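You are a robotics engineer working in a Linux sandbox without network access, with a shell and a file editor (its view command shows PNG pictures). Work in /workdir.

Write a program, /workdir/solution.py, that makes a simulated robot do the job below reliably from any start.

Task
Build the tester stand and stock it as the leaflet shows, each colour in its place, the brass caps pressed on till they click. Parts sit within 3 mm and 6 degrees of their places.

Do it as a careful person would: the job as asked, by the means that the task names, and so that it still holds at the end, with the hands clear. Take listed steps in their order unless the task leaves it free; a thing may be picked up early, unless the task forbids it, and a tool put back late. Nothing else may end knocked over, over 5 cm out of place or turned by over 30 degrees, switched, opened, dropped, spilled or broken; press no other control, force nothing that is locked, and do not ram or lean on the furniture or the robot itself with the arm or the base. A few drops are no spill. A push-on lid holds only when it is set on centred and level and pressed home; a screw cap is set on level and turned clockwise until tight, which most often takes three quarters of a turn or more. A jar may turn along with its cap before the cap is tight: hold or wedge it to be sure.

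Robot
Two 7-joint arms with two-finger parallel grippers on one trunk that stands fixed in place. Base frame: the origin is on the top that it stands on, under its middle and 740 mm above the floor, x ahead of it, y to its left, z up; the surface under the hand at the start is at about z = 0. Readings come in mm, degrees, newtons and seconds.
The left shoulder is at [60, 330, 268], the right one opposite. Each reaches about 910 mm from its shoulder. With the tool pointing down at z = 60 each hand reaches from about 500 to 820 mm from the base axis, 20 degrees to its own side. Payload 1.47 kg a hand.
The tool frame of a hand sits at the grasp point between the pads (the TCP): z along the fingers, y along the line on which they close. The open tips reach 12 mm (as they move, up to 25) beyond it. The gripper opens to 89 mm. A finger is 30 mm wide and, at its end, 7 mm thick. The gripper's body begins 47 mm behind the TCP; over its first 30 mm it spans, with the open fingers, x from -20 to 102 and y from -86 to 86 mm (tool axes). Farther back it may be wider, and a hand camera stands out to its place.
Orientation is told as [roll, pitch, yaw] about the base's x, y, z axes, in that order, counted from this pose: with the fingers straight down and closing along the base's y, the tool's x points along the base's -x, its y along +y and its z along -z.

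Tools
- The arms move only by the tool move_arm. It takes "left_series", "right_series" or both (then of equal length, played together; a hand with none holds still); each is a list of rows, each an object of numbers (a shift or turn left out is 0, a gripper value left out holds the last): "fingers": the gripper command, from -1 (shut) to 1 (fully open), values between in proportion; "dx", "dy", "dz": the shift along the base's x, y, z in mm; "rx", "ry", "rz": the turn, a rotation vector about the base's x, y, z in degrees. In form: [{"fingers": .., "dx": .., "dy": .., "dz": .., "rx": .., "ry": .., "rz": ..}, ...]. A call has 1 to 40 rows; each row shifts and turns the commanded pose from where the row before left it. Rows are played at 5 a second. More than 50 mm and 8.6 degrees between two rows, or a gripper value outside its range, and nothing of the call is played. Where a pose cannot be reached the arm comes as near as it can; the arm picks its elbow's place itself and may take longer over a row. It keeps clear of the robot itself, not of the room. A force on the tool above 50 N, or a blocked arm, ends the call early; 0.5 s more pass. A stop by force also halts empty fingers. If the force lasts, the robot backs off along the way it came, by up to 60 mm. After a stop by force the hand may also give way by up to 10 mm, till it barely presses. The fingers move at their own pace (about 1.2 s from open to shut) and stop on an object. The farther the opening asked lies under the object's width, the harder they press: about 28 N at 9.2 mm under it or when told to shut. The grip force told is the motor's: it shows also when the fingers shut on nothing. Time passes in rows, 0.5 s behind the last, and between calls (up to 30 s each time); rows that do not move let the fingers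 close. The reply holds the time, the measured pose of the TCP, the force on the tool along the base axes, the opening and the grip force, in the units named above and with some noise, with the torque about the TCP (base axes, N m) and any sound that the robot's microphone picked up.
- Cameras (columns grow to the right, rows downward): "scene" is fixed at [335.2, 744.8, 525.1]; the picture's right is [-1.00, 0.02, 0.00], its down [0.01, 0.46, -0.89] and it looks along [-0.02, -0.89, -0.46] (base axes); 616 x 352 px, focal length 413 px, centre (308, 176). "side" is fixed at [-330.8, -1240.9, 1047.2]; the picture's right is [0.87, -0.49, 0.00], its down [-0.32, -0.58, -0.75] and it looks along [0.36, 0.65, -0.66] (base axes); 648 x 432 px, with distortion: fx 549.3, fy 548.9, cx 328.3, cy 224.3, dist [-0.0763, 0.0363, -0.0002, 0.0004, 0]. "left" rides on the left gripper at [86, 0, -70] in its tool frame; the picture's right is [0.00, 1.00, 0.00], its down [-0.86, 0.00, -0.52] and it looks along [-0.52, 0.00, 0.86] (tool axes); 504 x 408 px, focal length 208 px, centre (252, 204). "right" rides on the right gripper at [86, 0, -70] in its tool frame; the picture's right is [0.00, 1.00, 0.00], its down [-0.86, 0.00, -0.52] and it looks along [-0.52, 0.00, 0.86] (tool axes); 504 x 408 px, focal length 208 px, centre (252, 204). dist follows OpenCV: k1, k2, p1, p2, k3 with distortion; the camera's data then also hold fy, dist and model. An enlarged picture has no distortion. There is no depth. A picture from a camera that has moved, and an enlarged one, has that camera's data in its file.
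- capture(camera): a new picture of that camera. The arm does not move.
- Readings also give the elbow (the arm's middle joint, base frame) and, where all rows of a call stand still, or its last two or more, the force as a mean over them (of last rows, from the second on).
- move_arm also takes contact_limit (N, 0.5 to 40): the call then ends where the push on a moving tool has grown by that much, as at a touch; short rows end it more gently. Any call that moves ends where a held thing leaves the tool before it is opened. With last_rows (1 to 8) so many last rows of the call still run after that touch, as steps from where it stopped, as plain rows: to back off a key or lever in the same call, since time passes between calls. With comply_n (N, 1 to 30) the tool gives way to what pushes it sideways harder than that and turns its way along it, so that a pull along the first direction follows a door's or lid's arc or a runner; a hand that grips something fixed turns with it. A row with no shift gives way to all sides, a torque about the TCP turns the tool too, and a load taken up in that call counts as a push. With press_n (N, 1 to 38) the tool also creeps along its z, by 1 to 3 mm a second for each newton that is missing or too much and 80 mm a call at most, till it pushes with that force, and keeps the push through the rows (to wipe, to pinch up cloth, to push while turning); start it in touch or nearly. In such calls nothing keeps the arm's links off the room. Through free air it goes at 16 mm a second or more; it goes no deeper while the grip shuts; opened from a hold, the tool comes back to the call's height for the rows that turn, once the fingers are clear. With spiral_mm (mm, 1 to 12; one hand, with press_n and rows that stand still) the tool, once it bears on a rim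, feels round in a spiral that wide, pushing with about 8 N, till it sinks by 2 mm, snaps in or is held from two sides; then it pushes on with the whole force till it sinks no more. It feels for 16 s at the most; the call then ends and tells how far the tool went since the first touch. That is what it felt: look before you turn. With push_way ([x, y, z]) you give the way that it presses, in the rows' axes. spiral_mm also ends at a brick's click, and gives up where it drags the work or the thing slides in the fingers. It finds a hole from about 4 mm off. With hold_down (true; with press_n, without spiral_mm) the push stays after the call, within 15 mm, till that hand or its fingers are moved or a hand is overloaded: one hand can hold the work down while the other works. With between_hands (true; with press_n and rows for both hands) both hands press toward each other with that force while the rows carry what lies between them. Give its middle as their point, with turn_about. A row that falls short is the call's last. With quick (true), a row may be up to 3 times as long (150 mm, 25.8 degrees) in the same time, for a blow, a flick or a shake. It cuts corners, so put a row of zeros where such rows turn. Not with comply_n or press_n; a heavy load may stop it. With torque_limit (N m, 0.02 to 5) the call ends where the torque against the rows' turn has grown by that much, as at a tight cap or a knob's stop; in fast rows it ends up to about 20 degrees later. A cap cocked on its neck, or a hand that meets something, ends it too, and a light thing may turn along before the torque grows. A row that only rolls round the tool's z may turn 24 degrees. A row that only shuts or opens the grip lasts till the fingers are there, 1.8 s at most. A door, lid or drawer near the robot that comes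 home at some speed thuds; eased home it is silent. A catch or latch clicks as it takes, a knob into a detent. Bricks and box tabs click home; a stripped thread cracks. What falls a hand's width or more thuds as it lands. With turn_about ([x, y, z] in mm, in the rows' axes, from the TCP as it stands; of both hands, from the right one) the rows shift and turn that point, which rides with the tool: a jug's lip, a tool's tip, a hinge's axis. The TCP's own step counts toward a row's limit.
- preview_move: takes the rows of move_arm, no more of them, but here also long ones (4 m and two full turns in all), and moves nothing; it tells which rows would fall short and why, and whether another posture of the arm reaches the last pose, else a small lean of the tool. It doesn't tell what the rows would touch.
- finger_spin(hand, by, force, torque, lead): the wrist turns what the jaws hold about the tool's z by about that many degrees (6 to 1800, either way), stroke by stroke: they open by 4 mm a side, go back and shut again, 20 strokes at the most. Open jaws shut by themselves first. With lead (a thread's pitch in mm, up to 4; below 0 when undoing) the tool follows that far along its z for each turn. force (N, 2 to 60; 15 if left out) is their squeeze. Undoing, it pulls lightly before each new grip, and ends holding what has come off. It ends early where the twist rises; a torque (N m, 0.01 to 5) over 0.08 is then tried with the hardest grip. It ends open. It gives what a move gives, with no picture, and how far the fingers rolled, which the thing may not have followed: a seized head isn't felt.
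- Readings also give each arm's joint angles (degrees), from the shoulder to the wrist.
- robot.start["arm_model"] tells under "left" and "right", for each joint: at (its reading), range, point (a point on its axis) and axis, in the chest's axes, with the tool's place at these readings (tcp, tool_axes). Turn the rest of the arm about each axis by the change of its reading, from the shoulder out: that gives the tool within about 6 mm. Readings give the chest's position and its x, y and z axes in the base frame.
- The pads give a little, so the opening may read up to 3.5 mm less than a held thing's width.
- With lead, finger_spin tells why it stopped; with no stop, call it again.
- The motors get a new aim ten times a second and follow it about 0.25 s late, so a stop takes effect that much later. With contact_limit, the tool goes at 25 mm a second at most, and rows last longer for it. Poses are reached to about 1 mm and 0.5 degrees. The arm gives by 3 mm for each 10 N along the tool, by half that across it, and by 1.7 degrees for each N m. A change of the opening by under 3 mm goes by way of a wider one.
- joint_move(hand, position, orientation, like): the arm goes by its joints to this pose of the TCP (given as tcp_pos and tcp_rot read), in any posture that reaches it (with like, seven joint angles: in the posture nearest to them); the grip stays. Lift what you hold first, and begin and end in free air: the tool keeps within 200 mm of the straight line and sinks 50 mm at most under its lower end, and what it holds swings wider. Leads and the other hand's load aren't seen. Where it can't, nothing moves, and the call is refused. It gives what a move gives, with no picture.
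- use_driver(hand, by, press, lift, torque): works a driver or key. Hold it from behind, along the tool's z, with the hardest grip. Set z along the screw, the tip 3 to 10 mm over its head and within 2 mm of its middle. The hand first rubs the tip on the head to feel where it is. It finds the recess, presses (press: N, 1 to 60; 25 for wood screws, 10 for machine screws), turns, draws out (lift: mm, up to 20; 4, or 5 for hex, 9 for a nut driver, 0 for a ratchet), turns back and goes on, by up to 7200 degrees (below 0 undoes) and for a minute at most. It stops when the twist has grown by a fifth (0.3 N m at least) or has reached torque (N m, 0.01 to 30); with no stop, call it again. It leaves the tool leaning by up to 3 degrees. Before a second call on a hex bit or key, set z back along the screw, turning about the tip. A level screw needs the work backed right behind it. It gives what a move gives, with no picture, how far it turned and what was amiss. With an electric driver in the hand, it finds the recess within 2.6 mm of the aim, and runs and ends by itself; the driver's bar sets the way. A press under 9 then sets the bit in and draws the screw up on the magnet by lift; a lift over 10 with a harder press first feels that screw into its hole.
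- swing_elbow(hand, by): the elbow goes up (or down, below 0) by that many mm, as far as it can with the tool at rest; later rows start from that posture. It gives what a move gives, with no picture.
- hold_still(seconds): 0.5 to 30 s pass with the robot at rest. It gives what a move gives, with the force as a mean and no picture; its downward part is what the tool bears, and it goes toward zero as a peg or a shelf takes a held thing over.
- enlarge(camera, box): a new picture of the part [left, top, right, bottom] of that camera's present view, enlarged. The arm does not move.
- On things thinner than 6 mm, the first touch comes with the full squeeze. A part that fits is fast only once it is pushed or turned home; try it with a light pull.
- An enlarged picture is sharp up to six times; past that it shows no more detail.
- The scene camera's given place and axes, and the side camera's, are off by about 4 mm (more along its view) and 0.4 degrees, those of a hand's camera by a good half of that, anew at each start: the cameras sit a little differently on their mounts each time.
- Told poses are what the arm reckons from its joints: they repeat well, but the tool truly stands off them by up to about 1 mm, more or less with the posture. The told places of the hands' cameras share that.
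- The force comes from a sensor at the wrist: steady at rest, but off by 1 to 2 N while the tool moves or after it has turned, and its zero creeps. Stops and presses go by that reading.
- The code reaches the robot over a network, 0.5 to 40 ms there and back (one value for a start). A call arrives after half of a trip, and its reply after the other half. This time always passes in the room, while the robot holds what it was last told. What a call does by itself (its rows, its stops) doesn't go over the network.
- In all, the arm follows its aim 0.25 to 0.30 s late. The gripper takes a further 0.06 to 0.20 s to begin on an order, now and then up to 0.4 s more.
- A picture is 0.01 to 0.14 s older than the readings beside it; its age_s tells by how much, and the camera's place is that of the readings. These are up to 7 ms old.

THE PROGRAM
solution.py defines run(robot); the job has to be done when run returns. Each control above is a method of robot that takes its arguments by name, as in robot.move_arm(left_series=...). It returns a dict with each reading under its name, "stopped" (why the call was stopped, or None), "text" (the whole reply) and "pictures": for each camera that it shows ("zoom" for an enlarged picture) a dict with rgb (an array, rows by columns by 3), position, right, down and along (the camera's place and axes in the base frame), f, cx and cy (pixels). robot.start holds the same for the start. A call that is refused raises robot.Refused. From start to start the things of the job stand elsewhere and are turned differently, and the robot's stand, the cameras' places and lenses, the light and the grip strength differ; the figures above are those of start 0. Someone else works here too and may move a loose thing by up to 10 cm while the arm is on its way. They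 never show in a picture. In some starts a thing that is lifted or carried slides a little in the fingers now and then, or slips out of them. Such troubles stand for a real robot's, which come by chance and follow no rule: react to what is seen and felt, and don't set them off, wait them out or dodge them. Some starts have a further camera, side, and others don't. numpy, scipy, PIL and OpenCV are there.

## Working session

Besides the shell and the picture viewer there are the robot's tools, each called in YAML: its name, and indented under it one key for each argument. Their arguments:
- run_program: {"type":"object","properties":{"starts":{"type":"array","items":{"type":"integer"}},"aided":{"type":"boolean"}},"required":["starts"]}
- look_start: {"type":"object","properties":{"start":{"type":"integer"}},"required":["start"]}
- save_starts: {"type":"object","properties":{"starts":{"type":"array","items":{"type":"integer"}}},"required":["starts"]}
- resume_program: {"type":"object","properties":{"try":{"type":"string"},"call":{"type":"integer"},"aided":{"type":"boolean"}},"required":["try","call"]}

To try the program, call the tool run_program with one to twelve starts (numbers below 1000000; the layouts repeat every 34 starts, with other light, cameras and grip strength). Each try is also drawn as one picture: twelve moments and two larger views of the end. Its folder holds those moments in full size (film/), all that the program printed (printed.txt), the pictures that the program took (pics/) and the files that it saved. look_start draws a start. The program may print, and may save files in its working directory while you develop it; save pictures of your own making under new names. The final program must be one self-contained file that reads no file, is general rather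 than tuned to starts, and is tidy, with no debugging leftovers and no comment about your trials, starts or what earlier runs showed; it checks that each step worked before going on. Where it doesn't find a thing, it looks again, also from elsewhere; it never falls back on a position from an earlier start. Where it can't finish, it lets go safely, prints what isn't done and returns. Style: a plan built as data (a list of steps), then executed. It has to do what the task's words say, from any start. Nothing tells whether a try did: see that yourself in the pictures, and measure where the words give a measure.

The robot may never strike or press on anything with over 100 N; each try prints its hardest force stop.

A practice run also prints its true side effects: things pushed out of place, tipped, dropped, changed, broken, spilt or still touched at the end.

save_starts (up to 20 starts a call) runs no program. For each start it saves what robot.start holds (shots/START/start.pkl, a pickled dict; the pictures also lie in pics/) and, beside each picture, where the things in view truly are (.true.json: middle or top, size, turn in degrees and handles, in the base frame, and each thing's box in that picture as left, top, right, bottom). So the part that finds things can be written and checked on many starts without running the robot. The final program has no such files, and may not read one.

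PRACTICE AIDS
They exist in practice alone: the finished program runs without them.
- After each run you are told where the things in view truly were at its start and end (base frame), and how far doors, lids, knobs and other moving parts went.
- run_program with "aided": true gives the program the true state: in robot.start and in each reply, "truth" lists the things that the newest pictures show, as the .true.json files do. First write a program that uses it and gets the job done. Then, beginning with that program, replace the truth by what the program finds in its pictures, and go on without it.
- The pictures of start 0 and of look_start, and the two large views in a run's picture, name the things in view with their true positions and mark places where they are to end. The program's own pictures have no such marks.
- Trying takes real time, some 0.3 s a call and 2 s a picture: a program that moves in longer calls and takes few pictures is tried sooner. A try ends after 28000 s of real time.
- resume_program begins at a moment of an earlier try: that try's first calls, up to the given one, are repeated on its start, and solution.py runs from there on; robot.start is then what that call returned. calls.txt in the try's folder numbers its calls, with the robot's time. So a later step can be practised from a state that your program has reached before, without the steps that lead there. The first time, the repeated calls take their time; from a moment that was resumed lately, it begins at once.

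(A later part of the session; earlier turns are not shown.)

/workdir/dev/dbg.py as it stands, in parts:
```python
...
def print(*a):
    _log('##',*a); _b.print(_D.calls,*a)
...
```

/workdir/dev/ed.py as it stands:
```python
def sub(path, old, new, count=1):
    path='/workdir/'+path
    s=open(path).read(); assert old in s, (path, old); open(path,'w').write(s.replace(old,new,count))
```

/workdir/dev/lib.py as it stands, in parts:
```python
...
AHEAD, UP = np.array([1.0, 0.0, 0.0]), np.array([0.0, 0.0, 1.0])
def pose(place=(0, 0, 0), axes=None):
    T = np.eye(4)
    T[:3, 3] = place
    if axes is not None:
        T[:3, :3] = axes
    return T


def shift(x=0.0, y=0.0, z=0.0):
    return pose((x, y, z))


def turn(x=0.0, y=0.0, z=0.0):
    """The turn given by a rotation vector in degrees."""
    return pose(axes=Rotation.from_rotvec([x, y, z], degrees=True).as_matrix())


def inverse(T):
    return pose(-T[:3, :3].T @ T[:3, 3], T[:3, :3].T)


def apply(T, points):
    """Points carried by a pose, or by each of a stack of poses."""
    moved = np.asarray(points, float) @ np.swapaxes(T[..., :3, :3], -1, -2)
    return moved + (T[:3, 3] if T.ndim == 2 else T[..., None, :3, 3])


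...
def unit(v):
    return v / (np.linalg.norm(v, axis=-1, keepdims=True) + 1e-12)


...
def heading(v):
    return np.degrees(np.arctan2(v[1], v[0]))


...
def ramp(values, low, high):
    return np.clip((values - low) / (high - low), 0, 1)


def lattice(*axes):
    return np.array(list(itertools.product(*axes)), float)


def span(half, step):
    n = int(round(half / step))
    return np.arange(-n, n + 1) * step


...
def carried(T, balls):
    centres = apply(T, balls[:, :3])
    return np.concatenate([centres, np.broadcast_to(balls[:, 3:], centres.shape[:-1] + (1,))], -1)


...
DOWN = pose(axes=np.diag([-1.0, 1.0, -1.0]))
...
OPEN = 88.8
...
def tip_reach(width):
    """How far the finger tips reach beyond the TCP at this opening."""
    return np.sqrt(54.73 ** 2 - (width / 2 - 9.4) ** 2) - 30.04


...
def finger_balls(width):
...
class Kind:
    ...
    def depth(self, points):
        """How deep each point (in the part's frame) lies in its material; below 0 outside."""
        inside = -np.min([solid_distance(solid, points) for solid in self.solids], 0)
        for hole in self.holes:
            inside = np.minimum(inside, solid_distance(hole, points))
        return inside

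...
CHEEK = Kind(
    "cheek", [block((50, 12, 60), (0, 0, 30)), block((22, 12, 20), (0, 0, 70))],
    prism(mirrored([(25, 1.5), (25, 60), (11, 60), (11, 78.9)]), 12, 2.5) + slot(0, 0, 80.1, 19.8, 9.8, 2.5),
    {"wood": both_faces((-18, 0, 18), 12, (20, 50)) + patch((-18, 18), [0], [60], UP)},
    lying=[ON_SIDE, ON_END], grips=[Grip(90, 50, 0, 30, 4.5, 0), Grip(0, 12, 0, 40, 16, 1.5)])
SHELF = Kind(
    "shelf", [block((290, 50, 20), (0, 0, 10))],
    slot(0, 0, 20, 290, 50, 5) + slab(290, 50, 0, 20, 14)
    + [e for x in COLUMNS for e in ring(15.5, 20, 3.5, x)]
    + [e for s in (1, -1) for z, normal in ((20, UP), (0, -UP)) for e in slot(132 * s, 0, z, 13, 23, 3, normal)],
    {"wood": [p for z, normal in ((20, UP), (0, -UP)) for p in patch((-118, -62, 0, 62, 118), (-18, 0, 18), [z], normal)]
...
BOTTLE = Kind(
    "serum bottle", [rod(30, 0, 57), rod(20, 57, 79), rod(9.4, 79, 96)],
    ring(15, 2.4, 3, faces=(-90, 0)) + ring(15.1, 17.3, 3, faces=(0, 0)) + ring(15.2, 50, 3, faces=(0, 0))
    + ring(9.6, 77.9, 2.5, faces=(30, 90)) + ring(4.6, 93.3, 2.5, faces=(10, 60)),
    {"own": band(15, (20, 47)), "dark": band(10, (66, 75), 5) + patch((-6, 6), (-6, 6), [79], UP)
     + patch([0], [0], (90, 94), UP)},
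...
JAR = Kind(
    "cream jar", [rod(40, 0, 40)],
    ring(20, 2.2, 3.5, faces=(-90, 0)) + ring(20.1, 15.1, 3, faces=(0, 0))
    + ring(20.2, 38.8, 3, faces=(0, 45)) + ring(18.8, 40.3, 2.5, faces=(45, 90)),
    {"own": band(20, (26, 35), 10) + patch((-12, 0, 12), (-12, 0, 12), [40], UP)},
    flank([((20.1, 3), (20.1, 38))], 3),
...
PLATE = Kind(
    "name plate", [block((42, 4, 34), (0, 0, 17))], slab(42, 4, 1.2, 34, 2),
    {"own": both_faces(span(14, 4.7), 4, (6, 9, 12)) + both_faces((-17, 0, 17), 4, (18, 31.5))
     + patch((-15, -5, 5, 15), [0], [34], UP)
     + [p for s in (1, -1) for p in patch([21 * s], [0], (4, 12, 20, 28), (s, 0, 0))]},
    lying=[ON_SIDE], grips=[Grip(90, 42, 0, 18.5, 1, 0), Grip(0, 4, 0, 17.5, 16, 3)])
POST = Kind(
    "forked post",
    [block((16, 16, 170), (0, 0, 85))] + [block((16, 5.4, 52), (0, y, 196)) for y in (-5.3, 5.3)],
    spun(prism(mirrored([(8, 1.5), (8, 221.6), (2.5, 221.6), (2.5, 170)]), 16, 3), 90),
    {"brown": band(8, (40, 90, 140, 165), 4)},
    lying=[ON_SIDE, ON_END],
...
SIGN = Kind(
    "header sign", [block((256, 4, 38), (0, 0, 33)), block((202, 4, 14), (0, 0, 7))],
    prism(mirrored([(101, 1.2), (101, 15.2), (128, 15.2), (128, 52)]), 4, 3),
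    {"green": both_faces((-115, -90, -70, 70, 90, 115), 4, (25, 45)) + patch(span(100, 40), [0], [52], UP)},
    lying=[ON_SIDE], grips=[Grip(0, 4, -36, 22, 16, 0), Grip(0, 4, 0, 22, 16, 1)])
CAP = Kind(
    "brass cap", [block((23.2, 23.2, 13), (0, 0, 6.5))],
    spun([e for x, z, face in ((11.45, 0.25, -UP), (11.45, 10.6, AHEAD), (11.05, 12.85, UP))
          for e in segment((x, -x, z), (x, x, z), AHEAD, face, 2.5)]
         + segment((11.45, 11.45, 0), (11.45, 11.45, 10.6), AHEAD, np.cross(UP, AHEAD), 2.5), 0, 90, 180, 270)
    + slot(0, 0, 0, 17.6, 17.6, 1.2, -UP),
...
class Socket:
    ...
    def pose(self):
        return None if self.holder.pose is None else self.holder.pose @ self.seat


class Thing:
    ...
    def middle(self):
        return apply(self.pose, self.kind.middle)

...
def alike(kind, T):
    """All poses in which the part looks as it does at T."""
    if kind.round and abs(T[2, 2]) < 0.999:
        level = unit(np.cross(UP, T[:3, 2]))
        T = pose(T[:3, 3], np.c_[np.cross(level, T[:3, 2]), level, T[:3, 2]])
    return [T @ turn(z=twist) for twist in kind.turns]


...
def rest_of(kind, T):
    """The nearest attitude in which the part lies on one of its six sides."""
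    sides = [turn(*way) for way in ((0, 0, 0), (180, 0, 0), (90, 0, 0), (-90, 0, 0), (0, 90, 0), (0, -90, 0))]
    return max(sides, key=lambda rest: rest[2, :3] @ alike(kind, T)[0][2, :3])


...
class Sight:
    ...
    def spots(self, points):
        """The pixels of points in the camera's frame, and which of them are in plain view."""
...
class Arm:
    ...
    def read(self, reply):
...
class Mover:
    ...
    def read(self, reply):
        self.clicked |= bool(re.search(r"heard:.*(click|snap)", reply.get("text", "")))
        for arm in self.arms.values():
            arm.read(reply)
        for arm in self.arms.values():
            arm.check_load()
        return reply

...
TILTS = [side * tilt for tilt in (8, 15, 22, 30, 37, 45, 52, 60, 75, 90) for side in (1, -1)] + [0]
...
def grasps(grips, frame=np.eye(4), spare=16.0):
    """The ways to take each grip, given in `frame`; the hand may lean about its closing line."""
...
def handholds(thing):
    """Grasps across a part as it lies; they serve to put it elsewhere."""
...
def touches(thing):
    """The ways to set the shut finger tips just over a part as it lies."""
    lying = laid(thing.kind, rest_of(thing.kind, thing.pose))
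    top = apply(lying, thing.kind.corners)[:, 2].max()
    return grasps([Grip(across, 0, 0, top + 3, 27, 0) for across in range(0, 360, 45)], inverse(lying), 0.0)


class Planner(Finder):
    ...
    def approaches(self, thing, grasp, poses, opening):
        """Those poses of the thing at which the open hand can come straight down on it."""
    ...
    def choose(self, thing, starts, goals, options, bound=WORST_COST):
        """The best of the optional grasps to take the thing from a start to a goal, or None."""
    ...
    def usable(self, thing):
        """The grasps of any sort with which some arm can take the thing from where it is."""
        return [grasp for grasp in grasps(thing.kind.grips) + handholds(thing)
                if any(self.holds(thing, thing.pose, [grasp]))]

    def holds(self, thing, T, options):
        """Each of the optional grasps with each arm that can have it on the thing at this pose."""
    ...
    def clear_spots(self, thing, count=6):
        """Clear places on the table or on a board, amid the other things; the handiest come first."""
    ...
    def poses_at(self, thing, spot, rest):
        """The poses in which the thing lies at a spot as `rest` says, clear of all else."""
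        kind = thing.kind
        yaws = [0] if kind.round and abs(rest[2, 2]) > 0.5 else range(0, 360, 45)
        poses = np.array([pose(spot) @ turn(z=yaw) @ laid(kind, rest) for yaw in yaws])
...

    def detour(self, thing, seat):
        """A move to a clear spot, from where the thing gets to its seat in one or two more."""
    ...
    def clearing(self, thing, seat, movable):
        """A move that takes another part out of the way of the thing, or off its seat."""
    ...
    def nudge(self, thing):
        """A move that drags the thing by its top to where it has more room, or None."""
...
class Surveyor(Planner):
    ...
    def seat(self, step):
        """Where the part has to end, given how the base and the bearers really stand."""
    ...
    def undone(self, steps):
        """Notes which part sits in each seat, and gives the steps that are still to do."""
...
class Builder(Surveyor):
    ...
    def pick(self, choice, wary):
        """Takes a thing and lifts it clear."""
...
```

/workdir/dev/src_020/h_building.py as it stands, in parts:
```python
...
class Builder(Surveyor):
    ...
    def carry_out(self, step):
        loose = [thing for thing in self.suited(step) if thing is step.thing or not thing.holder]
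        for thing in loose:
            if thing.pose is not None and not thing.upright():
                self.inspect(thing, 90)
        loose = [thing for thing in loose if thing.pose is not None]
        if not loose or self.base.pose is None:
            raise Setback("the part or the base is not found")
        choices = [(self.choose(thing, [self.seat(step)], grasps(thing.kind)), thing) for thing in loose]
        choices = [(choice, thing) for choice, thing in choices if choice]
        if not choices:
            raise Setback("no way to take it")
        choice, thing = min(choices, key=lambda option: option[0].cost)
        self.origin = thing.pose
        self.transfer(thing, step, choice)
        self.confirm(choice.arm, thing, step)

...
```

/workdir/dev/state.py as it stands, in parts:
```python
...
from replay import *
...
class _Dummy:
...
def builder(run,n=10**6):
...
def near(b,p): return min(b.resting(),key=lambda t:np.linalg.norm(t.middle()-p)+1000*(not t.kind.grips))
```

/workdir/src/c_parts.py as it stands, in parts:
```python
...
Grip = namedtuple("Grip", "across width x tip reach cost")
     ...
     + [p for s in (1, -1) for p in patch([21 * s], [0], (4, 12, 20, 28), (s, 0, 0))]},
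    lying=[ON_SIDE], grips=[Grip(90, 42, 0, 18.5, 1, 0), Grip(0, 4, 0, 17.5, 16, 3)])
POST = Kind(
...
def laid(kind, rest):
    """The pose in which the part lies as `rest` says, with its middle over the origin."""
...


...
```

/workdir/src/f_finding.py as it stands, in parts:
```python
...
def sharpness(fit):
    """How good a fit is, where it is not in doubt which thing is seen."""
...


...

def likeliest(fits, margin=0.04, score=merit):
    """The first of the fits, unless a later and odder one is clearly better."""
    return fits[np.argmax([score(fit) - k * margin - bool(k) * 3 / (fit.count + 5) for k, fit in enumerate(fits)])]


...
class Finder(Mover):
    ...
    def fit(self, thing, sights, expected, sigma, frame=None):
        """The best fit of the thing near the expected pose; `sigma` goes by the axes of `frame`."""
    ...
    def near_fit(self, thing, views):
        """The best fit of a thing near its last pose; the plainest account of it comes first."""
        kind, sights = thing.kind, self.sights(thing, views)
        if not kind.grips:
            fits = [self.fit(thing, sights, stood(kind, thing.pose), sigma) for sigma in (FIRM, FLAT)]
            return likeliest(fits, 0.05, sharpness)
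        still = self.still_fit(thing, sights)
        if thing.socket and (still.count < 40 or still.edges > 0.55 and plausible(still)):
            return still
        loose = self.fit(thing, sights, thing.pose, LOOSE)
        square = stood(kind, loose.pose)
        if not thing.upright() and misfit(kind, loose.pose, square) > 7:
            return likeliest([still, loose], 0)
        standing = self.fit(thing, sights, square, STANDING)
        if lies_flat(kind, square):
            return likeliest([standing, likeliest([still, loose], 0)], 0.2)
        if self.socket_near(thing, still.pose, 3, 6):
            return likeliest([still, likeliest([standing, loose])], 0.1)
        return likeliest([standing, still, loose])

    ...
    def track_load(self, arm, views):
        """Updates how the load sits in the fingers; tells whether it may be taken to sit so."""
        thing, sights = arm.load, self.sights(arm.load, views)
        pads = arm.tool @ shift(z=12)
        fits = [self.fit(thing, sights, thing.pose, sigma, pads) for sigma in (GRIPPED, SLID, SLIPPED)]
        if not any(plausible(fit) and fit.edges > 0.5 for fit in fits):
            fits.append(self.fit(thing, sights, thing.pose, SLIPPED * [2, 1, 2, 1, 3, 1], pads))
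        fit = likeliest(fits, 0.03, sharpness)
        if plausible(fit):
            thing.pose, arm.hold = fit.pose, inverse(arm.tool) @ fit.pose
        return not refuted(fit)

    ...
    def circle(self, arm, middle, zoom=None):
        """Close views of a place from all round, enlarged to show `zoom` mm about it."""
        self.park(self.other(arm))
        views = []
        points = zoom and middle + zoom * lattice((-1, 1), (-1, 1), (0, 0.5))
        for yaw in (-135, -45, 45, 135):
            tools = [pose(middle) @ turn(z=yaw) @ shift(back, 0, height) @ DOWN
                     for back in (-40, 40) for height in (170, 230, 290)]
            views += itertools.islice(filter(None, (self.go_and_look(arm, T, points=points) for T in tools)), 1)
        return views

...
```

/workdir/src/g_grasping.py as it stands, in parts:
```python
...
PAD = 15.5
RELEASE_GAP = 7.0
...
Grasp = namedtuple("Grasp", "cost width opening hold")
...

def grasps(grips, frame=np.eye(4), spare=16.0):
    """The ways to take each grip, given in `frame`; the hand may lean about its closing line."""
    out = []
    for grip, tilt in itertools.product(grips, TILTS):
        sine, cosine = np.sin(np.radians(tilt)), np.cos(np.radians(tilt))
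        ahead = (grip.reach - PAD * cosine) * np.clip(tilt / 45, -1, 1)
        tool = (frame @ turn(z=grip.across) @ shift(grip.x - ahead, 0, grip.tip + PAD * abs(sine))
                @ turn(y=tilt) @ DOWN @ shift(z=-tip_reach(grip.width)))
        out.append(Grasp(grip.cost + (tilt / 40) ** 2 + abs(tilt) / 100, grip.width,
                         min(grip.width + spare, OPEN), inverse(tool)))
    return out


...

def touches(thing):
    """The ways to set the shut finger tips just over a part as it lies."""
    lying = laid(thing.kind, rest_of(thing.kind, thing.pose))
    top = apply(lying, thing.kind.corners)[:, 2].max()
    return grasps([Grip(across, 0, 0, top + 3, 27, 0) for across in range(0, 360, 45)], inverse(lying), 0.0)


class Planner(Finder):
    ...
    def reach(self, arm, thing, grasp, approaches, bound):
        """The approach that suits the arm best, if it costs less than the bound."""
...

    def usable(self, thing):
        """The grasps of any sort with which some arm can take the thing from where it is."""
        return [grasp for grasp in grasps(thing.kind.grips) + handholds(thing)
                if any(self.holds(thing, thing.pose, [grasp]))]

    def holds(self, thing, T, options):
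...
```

View /workdir/m.png

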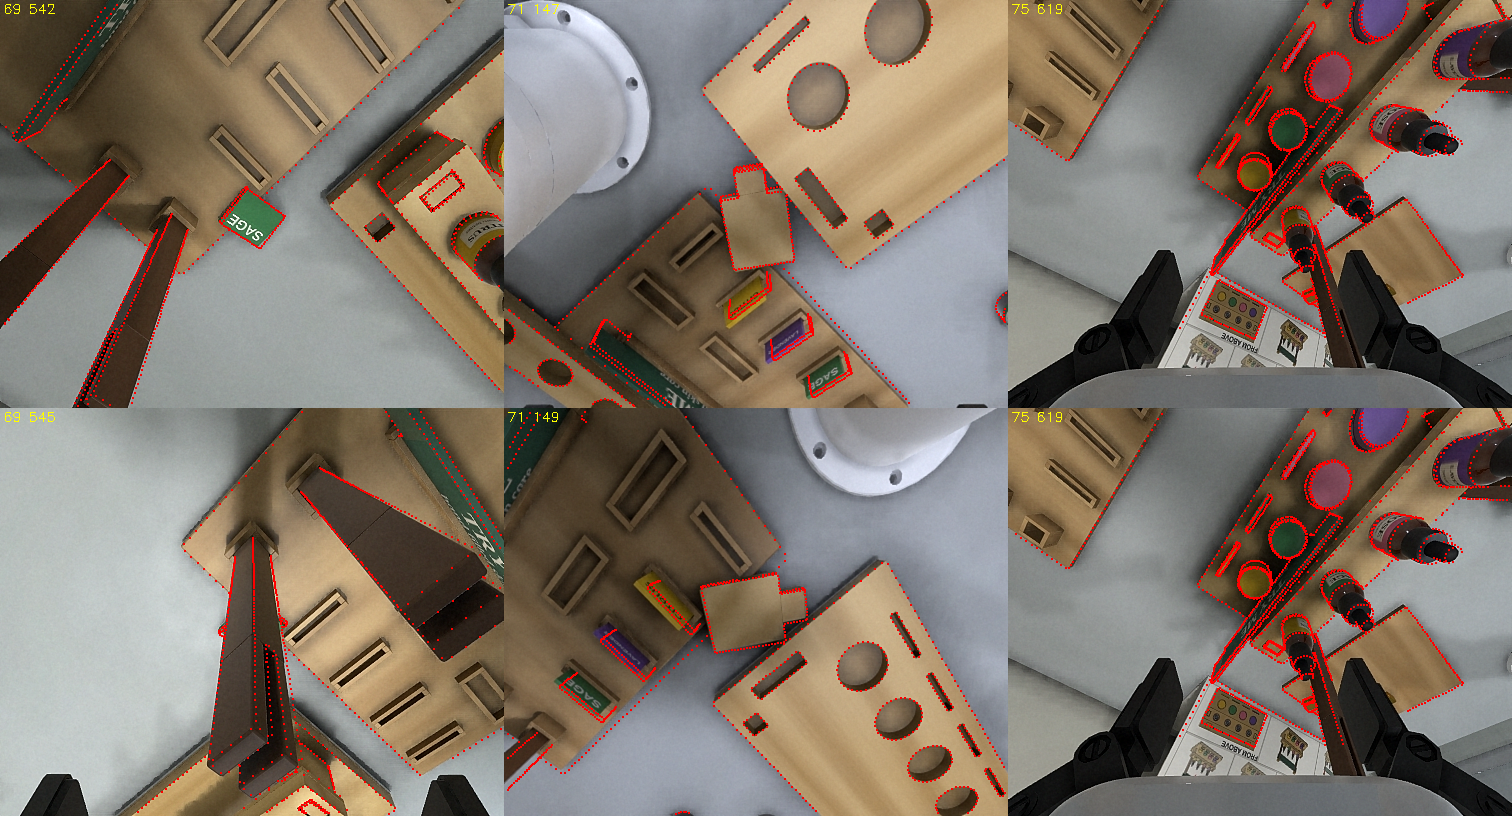

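```bash
cd /workdir && cat > dev/t26.py <<'E'
from state import *
import time
for run,p,k in (('032_start69',(417,-398,9),13),('032_start71',(215,-290,12),1),('032_start75',(331,-100,52),17)):
    R,b,steps=builder(run); th=near(b,np.array(p)); b.undone(steps); seat=b.seat(steps[k]); t=time.time()
    us=b.usable(th); print(run,th,th.middle(),th.pose[:3,:3].round(2).tolist(),'usable',len(us),[(g.width,round(g.cost,1)) for g in us][:8])
    print(' touches',len(list(b.holds(th,th.pose,touches(th)))),'approaches',sum(len(b.approaches(th,g,alike(th.kind,th.pose),g.opening)) for g in touches(th)),'handholds appr',sum(len(b.approaches(th,g,alike(th.kind,th.pose),g.opening)) for g in handholds(th)+grasps(th.kind.grips)))
    ch=b.detour(th,seat); print(' detour',ch and ch.cost); ch=b.clearing(th,seat,[x for x in b.movable if x.pose is not None]); print(' clearing',ch and (str(ch.thing),ch.cost)); ch=b.nudge(th); print(' nudge',ch and (ch.cost,ch.place.part[:3,3]-ch.pick.part[:3,3]),time.time()-t)
E
cd dev && python3 t26.py
```

```text
032_start69 green name plate [ 417.1 -398.     8.2] [[-0.07, -0.2, 0.98], [0.95, 0.28, 0.12], [-0.3, 0.94, 0.17]] usable 5 [(np.float64(42.0), np.float64(1.6)), (np.float64(42.0), np.float64(1.8)), (np.float64(42.0), np.float64(2.0)), (np.float64(42.0), np.float64(1.8)), (np.float64(42.0), np.float64(2.0))]
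 touches 78 approaches 61 handholds appr 5
 detour None
 clearing None
 nudge (np.float64(0.4106684995525121), array([ 0., 40.,  0.])) 4.378995895385742
032_start71 cheek [ 215.  -289.7   12.7] [[-0.59, 0.0, -0.81], [-0.79, 0.18, 0.58], [0.14, 0.98, -0.1]] usable 0 []
 touches 72 approaches 116 handholds appr 0
 detour None
 clearing None
 nudge None 4.834051847457886
032_start75 header sign [ 331.1 -100.2   52.1] [[0.98, -0.18, 0.0], [0.18, 0.98, -0.0], [-0.0, 0.0, 1.0]] usable 0 []
 touches 0 approaches 0 handholds appr 0
 detour None
 clearing None
 nudge None 2.6707828044891357
```

```bash
cd /workdir && cat > dev/t27.py <<'E'
from state import *
R,b,steps=builder('032_start69'); th=near(b,np.array((417,-398,9))); b.undone(steps); seat=b.seat(steps[13]); print(steps[13])
print('seat ok',bool(b.choose(th,[seat],[seat],grasps(th.kind.grips))))
us=b.usable(th); spots=b.clear_spots(th); print(spots)
for g in us:
    a=b.approaches(th,g,alike(th.kind,th.pose),g.opening); T=a[0][1]@inverse(g.hold); print(g.cost,T[:3,2].round(2),T[:3,3])
    for rest in (rest_of(th.kind,th.pose),np.eye(4)):
        P=b.poses_at(th,spots[0],rest); P=[T for p in P for T in alike(th.kind,p)]
        print('   ',len(P),len(b.approaches(th,g,P,g.width+7)), (carried(P[0]@inverse(g.hold),finger_balls(g.width))[:,2]-finger_balls(g.width)[:,3]).min().round(2),(carried(P[0]@inverse(g.hold),finger_balls(g.width+7))[:,2]-finger_balls(g.width)[:,3]).min().round(2))
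E
cd dev && python3 t27.py; cd ..;  grep -E '##|DROP|EXAMINED|DRAG|PICK.*plate' runs/032_start80/log.txt | cut -c1-130 | tail -42
```

```text
green name plate at +31 mm
seat ok False
[array([ 460., -290.,    0.]), array([ 560., -350.,    0.]), array([ 440., -170.,    0.]), array([ 560., -230.,    0.]), array([380.,  90.,   9.]), array([ 560., -470.,    0.])]
1.645 [ 0.1 -0.3 -0.9] [ 415.7 -390.6   32.2]
    16 8 1.89 2.76
    16 0 2.28 2.4
1.8156249999999998 [-0.1 -0.3 -0.9] [ 418.3 -389.9   33.9]
    16 7 2.17 3.03
    16 0 3.03 3.25
2.0475 [-0.2 -0.3 -0.9] [ 420.6 -389.4   35.2]
    16 6 2.41 3.22
    16 0 3.72 4.05
1.8156249999999998 [-0.1 -0.3 -0.9] [ 418.3 -389.9   33.9]
    16 8 2.17 3.03
    16 0 3.03 3.25
2.0475 [-0.2 -0.3 -0.9] [ 420.6 -389.4   35.2]
    16 8 2.41 3.22
    16 0 3.72 4.05
  51  114 DROP cheek [ 326. -294.  125.]
  53  116 ## cheek at -132 mm: the cheek slipped out of the fingers
  77  170 EXAMINED cheek ([386.0, -294.0, 38.0], 101)
 181  343 DROP purple serum bottle [472. 294. 216.]
 183  345 ## purple serum bottle at -93 mm: the purple serum bottle slipped out of the fingers
 194  369 EXAMINED purple serum bottle ([470.0, 364.0, 15.0], 90)
 374  651 PICK purple name plate [ 335. -236.   25.] tilt 0 left 0.3 w42 lean 0 to [355. -34.  28.] tilt 0
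 397  686 PICK pink name plate [ 225. -236.   25.] tilt 0 left 0.5 w42 lean -8 to [307.   7.  27.] tilt 0
 421  718 PICK green name plate [ 390. -236.   25.] tilt 0 left 0.5 w42 lean -8 to [260.  48.  27.] tilt 0
 431  737 DROP green name plate [ 356. -124.  207.]
 433  740 ## green name plate at +31 mm: the green name plate slipped out of the fingers
 446  761 EXAMINED green name plate ([441.0, -62.0, 3.0], 90)
 446  761 PICK green name plate [441. -62.   3.] tilt 90 right 2.3 w42 lean -30 to [260.  48.  27.] tilt 0
 454  780 ## green name plate at +31 mm: the hand does not get down to the green name plate
 466  799 EXAMINED green name plate ([441.0, -62.0, 2.0], 90)
 466  799 PICK green name plate [441. -62.   2.] tilt 90 right 5.2 w42 lean 45 to [260.  48.  27.] tilt 0
 474  816 ## green name plate at +31 mm: the jaws missed the green name plate
 497  857 PICK yellow name plate [ 280. -236.   25.] tilt 0 left 0.8 w42 lean 0 to [213.  88.  27.] tilt 0
 535  918 EXAMINED green name plate ([441.0, -62.0, 3.0], 90)
 535  918 PICK green name plate [441. -62.   3.] tilt 90 right 7.3 w42 lean 45 to [261.  48.  27.] tilt 0
 543  934 ## green name plate at +31 mm: the jaws missed the green name plate
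 555  955 EXAMINED green name plate ([441.0, -62.0, 3.0], 90)
 555  955 DRAG green name plate [441. -62.   3.] 0.2 [ 28. -28.   0.]
 577 1002 EXAMINED green name plate ([469.0, -90.0, 2.0], 90)
 577 1002 PICK green name plate [469. -90.   2.] tilt 90 right 3.8 w42 lean -37 to [261.  48.  27.] tilt 0
 586 1024 ## green name plate at +31 mm: the jaws missed the green name plate
 601 1047 EXAMINED green name plate ([464.0, -84.0, 2.0], 90)
 601 1047 PICK green name plate [464. -84.   2.] tilt 90 right 8.8 w42 lean 45 to [261.  48.  27.] tilt 0
 610 1067 ## green name plate at +31 mm: the jaws missed the green name plate
 641 1126 EXAMINED green name plate ([463.0, -84.0, 3.0], 90)
 641 1126 PICK green name plate [463. -84.   3.] tilt 90 right 10.8 w42 lean -30 to [261.  48.  27.] tilt 0
 649 1147 ## green name plate at +31 mm: the hand does not get down to the green name plate
 663 1168 EXAMINED green name plate ([464.0, -84.0, 2.0], 90)
 663 1168 DRAG green name plate [464. -84.   2.] 0.3 [ 37. -15.   0.]
 685 1210 EXAMINED green name plate ([499.0, -101.0, 3.0], 90)
 685 1210 PICK green name plate [ 499. -101.    3.] tilt 90 right 6.9 w42 lean 60 to [261.  48.  27.] tilt 0
 693 1228 ## green name plate at +31 mm: the jaws missed the green name plate
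 699 1239 ## Not done: green name plate at +31 mm; forked post at -110 mm; forked post at +110 mm; header sign at +0 mm; brass cap
```

```bash
cd /workdir && for f in runs/0{1[5-9],2,3}*/log.txt; do grep -A70 -E 'PICK.*(plate|sign).*\] tilt (7|8|9|10)[0-9] (left|right)' $f | grep -E 'PICK.*(plate|sign)|##|SINK.*(plate|sign)' | grep -vE 'tilt 0 (left|right).*w42 lean -?[08] ' | cut -c1-135 | sed "s|^|${f:5:11}|" | head -12; done | grep -v start80 | head -60; awk '$1>=466 && $1<=474' runs/032_start80/log.txt | grep play | cut -c1-170
```

```text
025_start0/ 732 1220 PICK green name plate [ 438. -415.   16.] tilt 90 right 6.8 w34 lean -8 to [ 400. -110.    2.] tilt 89
025_start0/ 738 1239 ## green name plate at +31 mm: the jaws missed the green name plate
025_start0/ 901 1530 PICK green name plate [ 441. -421.   16.] tilt 105 right 10.0 w34 lean 8 to [340.  50.  11.] tilt 89
025_start0/ 904 1537 ## green name plate at +31 mm: the green name plate is not where it was
025_start0/ 927 1575 ## Not done: green name plate at +31 mm; forked post at -110 mm; forked post at +110 mm; header sign at +0 mm; brass cap at -
025_start2/ 683 1134 PICK header sign [ 369. -352.   27.] tilt 91 right 2.4 w52 lean 0 to [345.  35. 480.] tilt 59
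025_start2/ 689 1148 ## header sign at +0 mm: the jaws missed the header sign
025_start2/ 701 1166 PICK header sign [ 371. -372.   27.] tilt 89 right 2.9 w52 lean 37 to [443.  32. 434.] tilt 54
025_start2/ 707 1182 ## header sign at +0 mm: the jaws missed the header sign
025_start2/ 735 1235 PICK header sign [ 372. -398.   27.] tilt 89 right 2.9 w52 lean 0 to [472. 134. 467.] tilt 33
025_start2/ 741 1249 ## header sign at +0 mm: the jaws missed the header sign
025_start2/ 753 1268 PICK header sign [ 372. -418.   27.] tilt 87 right 2.9 w52 lean 0 to [ 448. -122.  415.] tilt 35
025_start2/ 759 1280 ## header sign at +0 mm: the jaws missed the header sign
025_start2/ 772 1299 PICK header sign [ 372. -422.   23.] tilt 92 right 3.1 w52 lean -8 to [ 315. -143.  433.] tilt 68
025_start2/ 778 1313 ## header sign at +0 mm: the jaws missed the header sign
025_start2/ 812 1373 PICK header sign [ 370. -430.   23.] tilt 92 right 2.6 w52 lean 0 to [333.  -7. 428.] tilt 33
025_start2/ 818 1387 ## header sign at +0 mm: the jaws missed the header sign
025_start7/1032 1812 PICK header sign [ 347. -386.   27.] tilt 91 right 2.4 w52 lean 0 to [359. -16. 477.] tilt 40
025_start7/1038 1825 ## header sign at +0 mm: the jaws missed the header sign
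025_start7/1050 1842 PICK header sign [ 345. -380.   27.] tilt 91 right 2.8 w52 lean 29 to [317.  -2. 394.] tilt 54
025_start7/1056 1857 ## header sign at +0 mm: the jaws missed the header sign
025_start7/1090 1921 PICK header sign [ 345. -373.   27.] tilt 91 right 2.8 w52 lean 29 to [438. -80. 396.] tilt 79
025_start7/1096 1936 ## header sign at +0 mm: the jaws missed the header sign
025_start7/1108 1958 PICK header sign [ 345. -373.   27.] tilt 91 right 2.5 w52 lean 0 to [442. 123. 462.] tilt 40
025_start7/1114 1971 ## header sign at +0 mm: the jaws missed the header sign
025_start7/1126 1989 PICK header sign [ 349. -383.   26.] tilt 78 right 3.3 w52 lean 0 to [ 378. -110.  450.] tilt 65
025_start7/1132 2009 ## header sign at +0 mm: the jaws missed the header sign
025_start7/1163 2061 PICK header sign [ 352. -396.   25.] tilt 77 right 2.9 w52 lean -8 to [314. -90. 408.] tilt 53
025_start7/1169 2079 ## header sign at +0 mm: the jaws missed the header sign
032_start86 571  959 PICK header sign [ 372. -507.   17.] tilt 94 right 2.5 w52 lean 29 to [436.  28. 392.] tilt 70
032_start86 602 1025 SINK header sign at +0 mm True proud -1.6 calls 4 at [ 1.4  1.1 -1.6  0.2 -0.3  0.2]
 469  808   play r 4 [  -0.     0.4 -108.1   -0.    -0.     0.1] w58.0 F [0.  0.1 0. ] err [-0.4  0.5  0.2 -0.2 -0.   0.1] moved [  -0.5    0.5 -108.6] 
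 471  810   play r 4 [  0.   -0.1 -14.9   0.    0.   -0. ] w58.0 F [ 0.2  0.  -0.2] err [-0.4  0.4  0.5 -0.2 -0.   0.1] moved [  0.   -0.3 -14.6] 
 472  813   play r 14 [  0.   0. -14.   0.   0.   0.] w58.0 F [ 0.  -0.2  0.8] err [0. 0. 0. 0. 0. 0.] moved [  1.2  -0.1 -10.2] stopped in row 13 (right hand): the force
 473  814   play r 1 [0.  0.  2.8 0.  0.  0. ] w58.0 F [ 0.2 -0.2 -0.2] err [-0.7 -0.1 -0.4 -0.1  0.  -0. ] moved [-0.7 -0.1  2.4] 
 474  816   play r 1 [0. 0. 0. 0. 0. 0.] w0.0 F [-0.1  0.   0.1] err [-0.7  0.1  0.5  0.   0.   0. ] moved [0.  0.2 0.9] 
```

```bash
cd /workdir && awk '$1>=606 && $1<=613' runs/032_start87/log.txt | grep -E 'cap|##' | cut -c1-140; grep -E '##' runs/032_start{68,70,72,77,79,86,87}/log.txt runs/031*/log.txt | grep -v 'slipped\|is built' | cut -c6-140; cat > dev/t28.py <<'E'
from state import *
for kind in (CHEEK,SHELF,BOTTLE,JAR,PLATE,POST,SIGN,CAP):
    for grip in kind.grips:
        out=[]
        for t,g in zip(TILTS,grasps([grip])):
            if t<0: continue
            P=lattice(span(14.5,1),[-1,1],tip_reach(g.width)-np.arange(0.5,36))*[1,g.width/2-1,1]
            out.append('%d:%d'%(t,(kind.depth(apply(inverse(g.hold),P))>0).sum()/2))
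        print(kind.name,tuple(grip),' '.join(out))
E
cd dev; python3 t28.py
```

```text
 607  955 PICK brass cap [100. 233.   7.] tilt 0 left 2.4 w23.2 lean -37 to [ 351. -129.  229.] tilt 0
 611  959   fit brass cap [611] 77/90 n54 STILL [ 0.2 -0.2 -0.1  0.   0.  -0. ] 
 611  959   fit brass cap [611] 76/90 n54 LOOSE [ 0.1 -0.2 -0.2 -0.1  0.6  0.3] 
 611  959   fit brass cap [611] 77/90 n54 STANDING [-0.1  0.1  0.   0.   0.  -0.3] 
 613  964   fit brass cap [613] 79/15 n49 STILL [0.2 0.4 0.3 0.  0.  0.3] 
 613  964   fit brass cap [613] 39/81 n51 LOOSE [11.7 -5.6 -4.2  4.3  7.1 -1.6] 
 613  964   fit brass cap [613] 33/75 n50 STANDING [ 6.8 -3.7 -0.2  0.   0.   0.3] 
 613  964 ## brass cap at +110 mm: the brass cap has moved
032_start70/log.txt: 580  963 ## forked post at +110 mm: the forked post is not where it was
032_start72/log.txt: 632 1034 ## brass cap at +110 mm: the brass cap is not where it was
032_start72/log.txt: 654 1072 ## brass cap at +110 mm: the brass cap has moved
032_start72/log.txt: 661 1081 ## brass cap at +110 mm: the brass cap has moved
032_start72/log.txt: 685 1127 ## brass cap at +110 mm: the brass cap has moved
032_start87/log.txt: 613  964 ## brass cap at +110 mm: the brass cap has moved
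032_start87/log.txt: 620  974 ## brass cap at +110 mm: the brass cap has moved
032_start87/log.txt: 627  985 ## brass cap at +110 mm: the brass cap has moved
032_start87/log.txt: 656 1037 ## brass cap at +110 mm: the brass cap has moved
032_start87/log.txt: 663 1048 ## brass cap at +110 mm: the brass cap has moved
032_start87/log.txt: 669 1055 ## brass cap at +110 mm: the hand does not get down to the brass cap
031_start41/log.txt: 133  259 ## purple serum bottle at -93 mm: something is in the way of the purple serum bottle
031_start45/log.txt: 106  224 ## shelf at +0 mm: the shelf is not where it was
031_start45/log.txt: 178  400 ## pink serum bottle at -31 mm: something is in the way of the pink serum bottle
031_start45/log.txt: 194  464 ## pink serum bottle at -31 mm: something is in the way of the pink serum bottle
031_start45/log.txt: 210  525 ## pink serum bottle at -31 mm: something is in the way of the pink serum bottle
031_start45/log.txt: 317  820 ## pink serum bottle at -31 mm: the base is not where it was
031_start46/log.txt: 502  914 ## brass cap at +110 mm: the brass cap has moved
031_start46/log.txt: 508  923 ## brass cap at +110 mm: something is in the way of the brass cap
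031_start46/log.txt: 552  990 ## brass cap at +110 mm: something is in the way of the brass cap
031_start46/log.txt: 619 1108 ## brass cap at +110 mm: something is in the way of the brass cap
031_start46/log.txt: 691 1256 ## brass cap at +110 mm: something is in the way of the brass cap
031_start46/log.txt: 708 1308 ## brass cap at +110 mm: something is in the way of the brass cap
031_start50/log.txt: 545 1064 ## brass cap at +110 mm: something is in the way of the brass cap
031_start51/log.txt: 147  256 ## pink serum bottle at -31 mm: out of the right arm's reach
031_start51/log.txt: 288  554 ## green cream jar at +31 mm: the green cream jar is not where it was
cheek (90, 50, 0, 30, 4.5, 0) 8:333 15:296 22:237 30:170 37:125 45:91 52:99 60:113 75:191 90:304 0:360
cheek (0, 12, 0, 40, 16, 1.5) 8:922 15:862 22:798 30:742 37:718 45:712 52:711 60:735 75:822 90:904 0:916
shelf (0, 50, 0, 3, 16, 0.0) 8:435 15:390 22:349 30:310 37:280 45:276 52:270 60:300 75:423 90:576 0:493
shelf (0, 50, -62, 3, 16, 1.55) 8:435 15:390 22:349 30:310 37:280 45:276 52:270 60:300 75:423 90:576 0:493
shelf (0, 50, 62, 3, 16, 1.55) 8:435 15:390 22:349 30:310 37:280 45:276 52:270 60:300 75:423 90:576 0:493
serum bottle (0, 30, 0, 32, 12, 0) 8:245 15:225 22:201 30:179 37:166 45:161 52:172 60:199 75:244 90:240 0:275
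serum bottle (0, 30, 0, 20, 12, 0.3) 8:374 15:353 22:316 30:272 37:248 45:240 52:253 60:280 75:322 90:290 0:396
serum bottle (0, 30, 0, 30, 5, 1) 8:266 15:237 22:198 30:146 37:112 45:85 52:87 60:94 75:158 90:260 0:297
serum bottle (0, 20.5, 0, 62, 6, 2) 8:111 15:93 22:73 30:48 37:28 45:12 52:10 60:15 75:66 90:128 0:119
cream jar (0, 40, 0, 20, 17, 0) 8:224 15:202 22:183 30:171 37:168 45:180 52:192 60:204 75:207 90:228 0:260
cream jar (0, 40, 0, 27, 6, 0.7) 8:134 15:102 22:70 30:31 37:13 45:6 52:7 60:16 75:71 90:144 0:169
name plate (90, 42, 0, 18.5, 1, 0) 8:52 15:41 22:28 30:12 37:0 45:0 52:0 60:0 75:0 90:42 0:60
name plate (0, 4, 0, 17.5, 16, 3) 8:419 15:375 22:335 30:293 37:263 45:253 52:254 60:275 75:372 90:540 0:464
forked post (0, 16, 0, 170, 6.5, 0) 8:582 15:521 22:418 30:294 37:228 45:190 52:199 60:226 75:315 90:416 0:540
forked post (0, 16, 0, 115, 6.5, 0.5) 8:582 15:521 22:418 30:294 37:228 45:190 52:199 60:226 75:315 90:416 0:540
forked post (90, 16, 0, 170, 6.5, 0) 8:394 15:327 22:274 30:199 37:154 45:134 52:136 60:154 75:188 90:271 0:396
forked post (90, 16, 0, 115, 6.5, 0.5) 8:582 15:521 22:418 30:294 37:228 45:190 52:199 60:226 75:315 90:416 0:576
header sign (0, 4, -36, 22, 16, 0) 8:816 15:780 22:756 30:745 37:750 45:768 52:786 60:818 75:907 90:1044 0:870
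header sign (0, 4, 0, 22, 16, 1) 8:816 15:780 22:756 30:745 37:750 45:768 52:786 60:818 75:907 90:1044 0:870
brass cap (0, 23.2, 0, 2.5, 9.5, 0) 8:191 15:140 22:86 30:54 37:43 45:42 52:60 60:75 75:115 90:189 0:230
```

```bash
cd /workdir && cp -r src src_bak_1530 && cat > dev/e40.py <<'E'
from ed import sub
# ---- parts
sub('src/c_parts.py','grips=[Grip(90, 42, 0, 18.5, 1, 0), Grip(0, 4, 0, 17.5, 16, 3)])','grips=[Grip(90, 42, 0, 18.5, 16, 0), Grip(0, 4, 0, 17.5, 16, 3)])')
# ---- finding
sub('src/f_finding.py','''def likeliest(fits, margin=0.04, score=merit):
    """The first of the fits, unless a later and odder one is clearly better."""
    return fits[np.argmax([score(fit) - k * margin - bool(k) * 3 / (fit.count + 5) for k, fit in enumerate(fits)])]''',
'''def likeliest(fits, margin=0.04):
    """The first of the fits, unless a later and odder one is clearly better."""
    return fits[np.argmax([sharpness(fit) - k * margin - bool(k) * 3 / (fit.count + 5) for k, fit in enumerate(fits)])]''')
sub('src/f_finding.py','likeliest(fits, 0.05, sharpness)','likeliest(fits, 0.05)')
sub('src/f_finding.py','likeliest(fits, 0.03, sharpness)','likeliest(fits, 0.03)')
sub('src/f_finding.py','''        for yaw in (-135, -45, 45, 135):
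            tools = [pose(middle) @ turn(z=yaw) @ shift(back, 0, height) @ DOWN
                     for back in (-40, 40) for height in (170, 230, 290)]''','''        inward = unit((380 * AHEAD - middle) * [1, 0.3, 0])
        for yaw in (-135, -45, 45, 135):
            tools = [pose(middle + pull * inward) @ turn(z=yaw) @ shift(back, 0, height) @ DOWN
                     for pull in (0, 100) for back in (-40, 40) for height in (170, 230, 290)]''')
# ---- grasping
s=open('/workdir/src/g_grasping.py').read()
a=s.index('def grasps('); b=s.index('def touches(')
s=s[:a]+'''def leans(grips, frame, spare):
    """The ways to take each grip, given in `frame`; the hand may lean about its closing line."""
    for grip, tilt in itertools.product(grips, TILTS):
        sine, cosine = np.sin(np.radians(tilt)), np.cos(np.radians(tilt))
        ahead = (grip.reach - PAD * cosine) * np.clip(tilt / 45, -1, 1)
        tool = (frame @ turn(z=grip.across) @ shift(grip.x - ahead, 0, grip.tip + PAD * abs(sine))
                @ turn(y=tilt) @ DOWN @ shift(z=-tip_reach(grip.width)))
        yield Grasp(grip.cost + (tilt / 40) ** 2 + abs(tilt) / 100, grip.width,
                    min(grip.width + spare, OPEN), inverse(tool))


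def firm(kind, options):
    """Those grasps in which both pads bear on the part; a small bearing area costs more."""
    pads = lattice((-1, 1), span(14.5, 1), np.arange(0.5, 24))[:, [1, 0, 2]]
    out = []
    for grasp in options:
        points = pads * [1, grasp.width / 2 - 0.4, -1] + tip_reach(grasp.width) * UP
        area = (kind.depth(apply(inverse(grasp.hold), points)) > 0).reshape(2, -1).sum(1).min()
        if area > 3:
            out.append(grasp._replace(cost=grasp.cost + ramp(area, 25, 0)))
    return out


def grasps(kind, spare=16.0):
    """The grasps with which a part goes into its seat."""
    return firm(kind, leans(kind.grips, np.eye(4), spare))


def handholds(thing, odd=False):
    """Grasps across a part as it lies, to put it elsewhere; the odd ones are shallow, tight or off its middle."""
    kind = thing.kind
    lying = laid(kind, rest_of(kind, thing.pose))
    size = np.ptp(apply(lying, kind.corners), axis=0)
    tips = [size[2] / 2 - 12] + odd * [size[2] / 2 - 4 if kind.round else size[2] - 7]
    grips = [Grip(across, size[1 - k], x, tip, min(size[k] / 2 - 1.5, 14), 1 + size[1 - k] / 80 + abs(x) / 60 + tip / 30)
             for k, across in ((0, 0), (1, 90), (0, 180), (1, 270)) if size[1 - k] < OPEN - 8
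             for x in (np.linspace(-0.45, 0.45, 7) * size[k] if odd else span(45 * (size[k] > 200), 45))
             for tip in np.unique(np.maximum(tips, 1.5))]
    return firm(kind, leans(grips, inverse(lying), 7.0 if odd else 10.0))


'''+s[b:]
s=s.replace('return grasps([Grip(across, 0, 0, top + 3, 27, 0) for across in range(0, 360, 45)], inverse(lying), 0.0)','return leans([Grip(across, 0, 0, top + 3, 27, 0) for across in range(0, 360, 45)], inverse(lying), 0.0)')
s=s.replace('grasps(thing.kind.grips)','grasps(thing.kind)')
open('/workdir/src/g_grasping.py','w').write(s)
sub('src/h_building.py','grasps(thing.kind.grips)','grasps(thing.kind)')
sub('src/g_grasping.py','''    def usable(self, thing):
        """The grasps of any sort with which some arm can take the thing from where it is."""
        return [grasp for grasp in grasps(thing.kind) + handholds(thing)
                if any(self.holds(thing, thing.pose, [grasp]))]
''','''    def usable(self, thing, odd):
        """The grasps of any sort with which some arm can take the thing from where it is."""
        return [grasp for grasp in grasps(thing.kind) + handholds(thing, odd)
                if any(self.holds(thing, thing.pose, [grasp]))]

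    def seatable(self, thing, seat):
        return any(self.holds(thing, seat, grasps(thing.kind, RELEASE_GAP)))
''')
E
cd dev && python3 e40.py && cd .. && ./build.sh && cd dev && python3 - <<'E'
from state import *
R,b,steps=builder('032_start69'); th=near(b,np.array((417,-398,9))); b.undone(steps); seat=b.seat(steps[13])
print(b.seatable(th,seat), seat[:3,3], b.base.pose[:3,3], heading(b.base.pose[:3,0]))
for g in grasps(PLATE,7):
    a=b.approaches(th,g,alike(PLATE,seat),g.opening)
    if a: print(g.width,round(g.cost,2),len(a),[bool(b.reach(arm,th,g,a,16)) for arm in b.arms.values()])
for kind in (CHEEK,SHELF,BOTTLE,JAR,PLATE,POST,SIGN,CAP): print(kind.name,len(grasps(kind)),21*len(kind.grips))
E
```

```text
True [ 208.5 -250.6    9.7] [ 280.5 -219.6   -0.2] -90.02987839050934
42 0.12 1 [False, False]
42 0.12 1 [False, False]
42 0.29 1 [False, False]
42 0.29 1 [False, False]
42 0.52 1 [False, False]
42 0.52 1 [False, False]
42 0.86 1 [False, False]
42 0.86 1 [False, False]
42 1.23 1 [False, False]
42 1.23 1 [False, False]
42 1.72 1 [False, False]
42 1.72 1 [False, False]
42 2.21 1 [False, False]
42 2.21 1 [False, False]
42 2.85 1 [False, False]
42 4.27 1 [False, False]
42 0.0 1 [False, False]
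4 3.12 2 [False, False]
4 3.12 2 [False, False]
4 3.29 2 [False, True]
4 3.29 2 [False, True]
4 3.52 2 [False, True]
4 3.52 2 [True, True]
4 3.86 2 [True, True]
4 3.86 2 [True, True]
4 4.23 2 [True, True]
4 4.23 2 [True, True]
4 4.72 2 [True, True]
4 4.72 1 [False, True]
4 5.21 2 [True, True]
4 5.85 1 [False, True]
cheek 42 42
shelf 63 63
serum bottle 82 84
cream jar 36 42
name plate 42 42
forked post 84 84
header sign 42 42
brass cap 21 21
```

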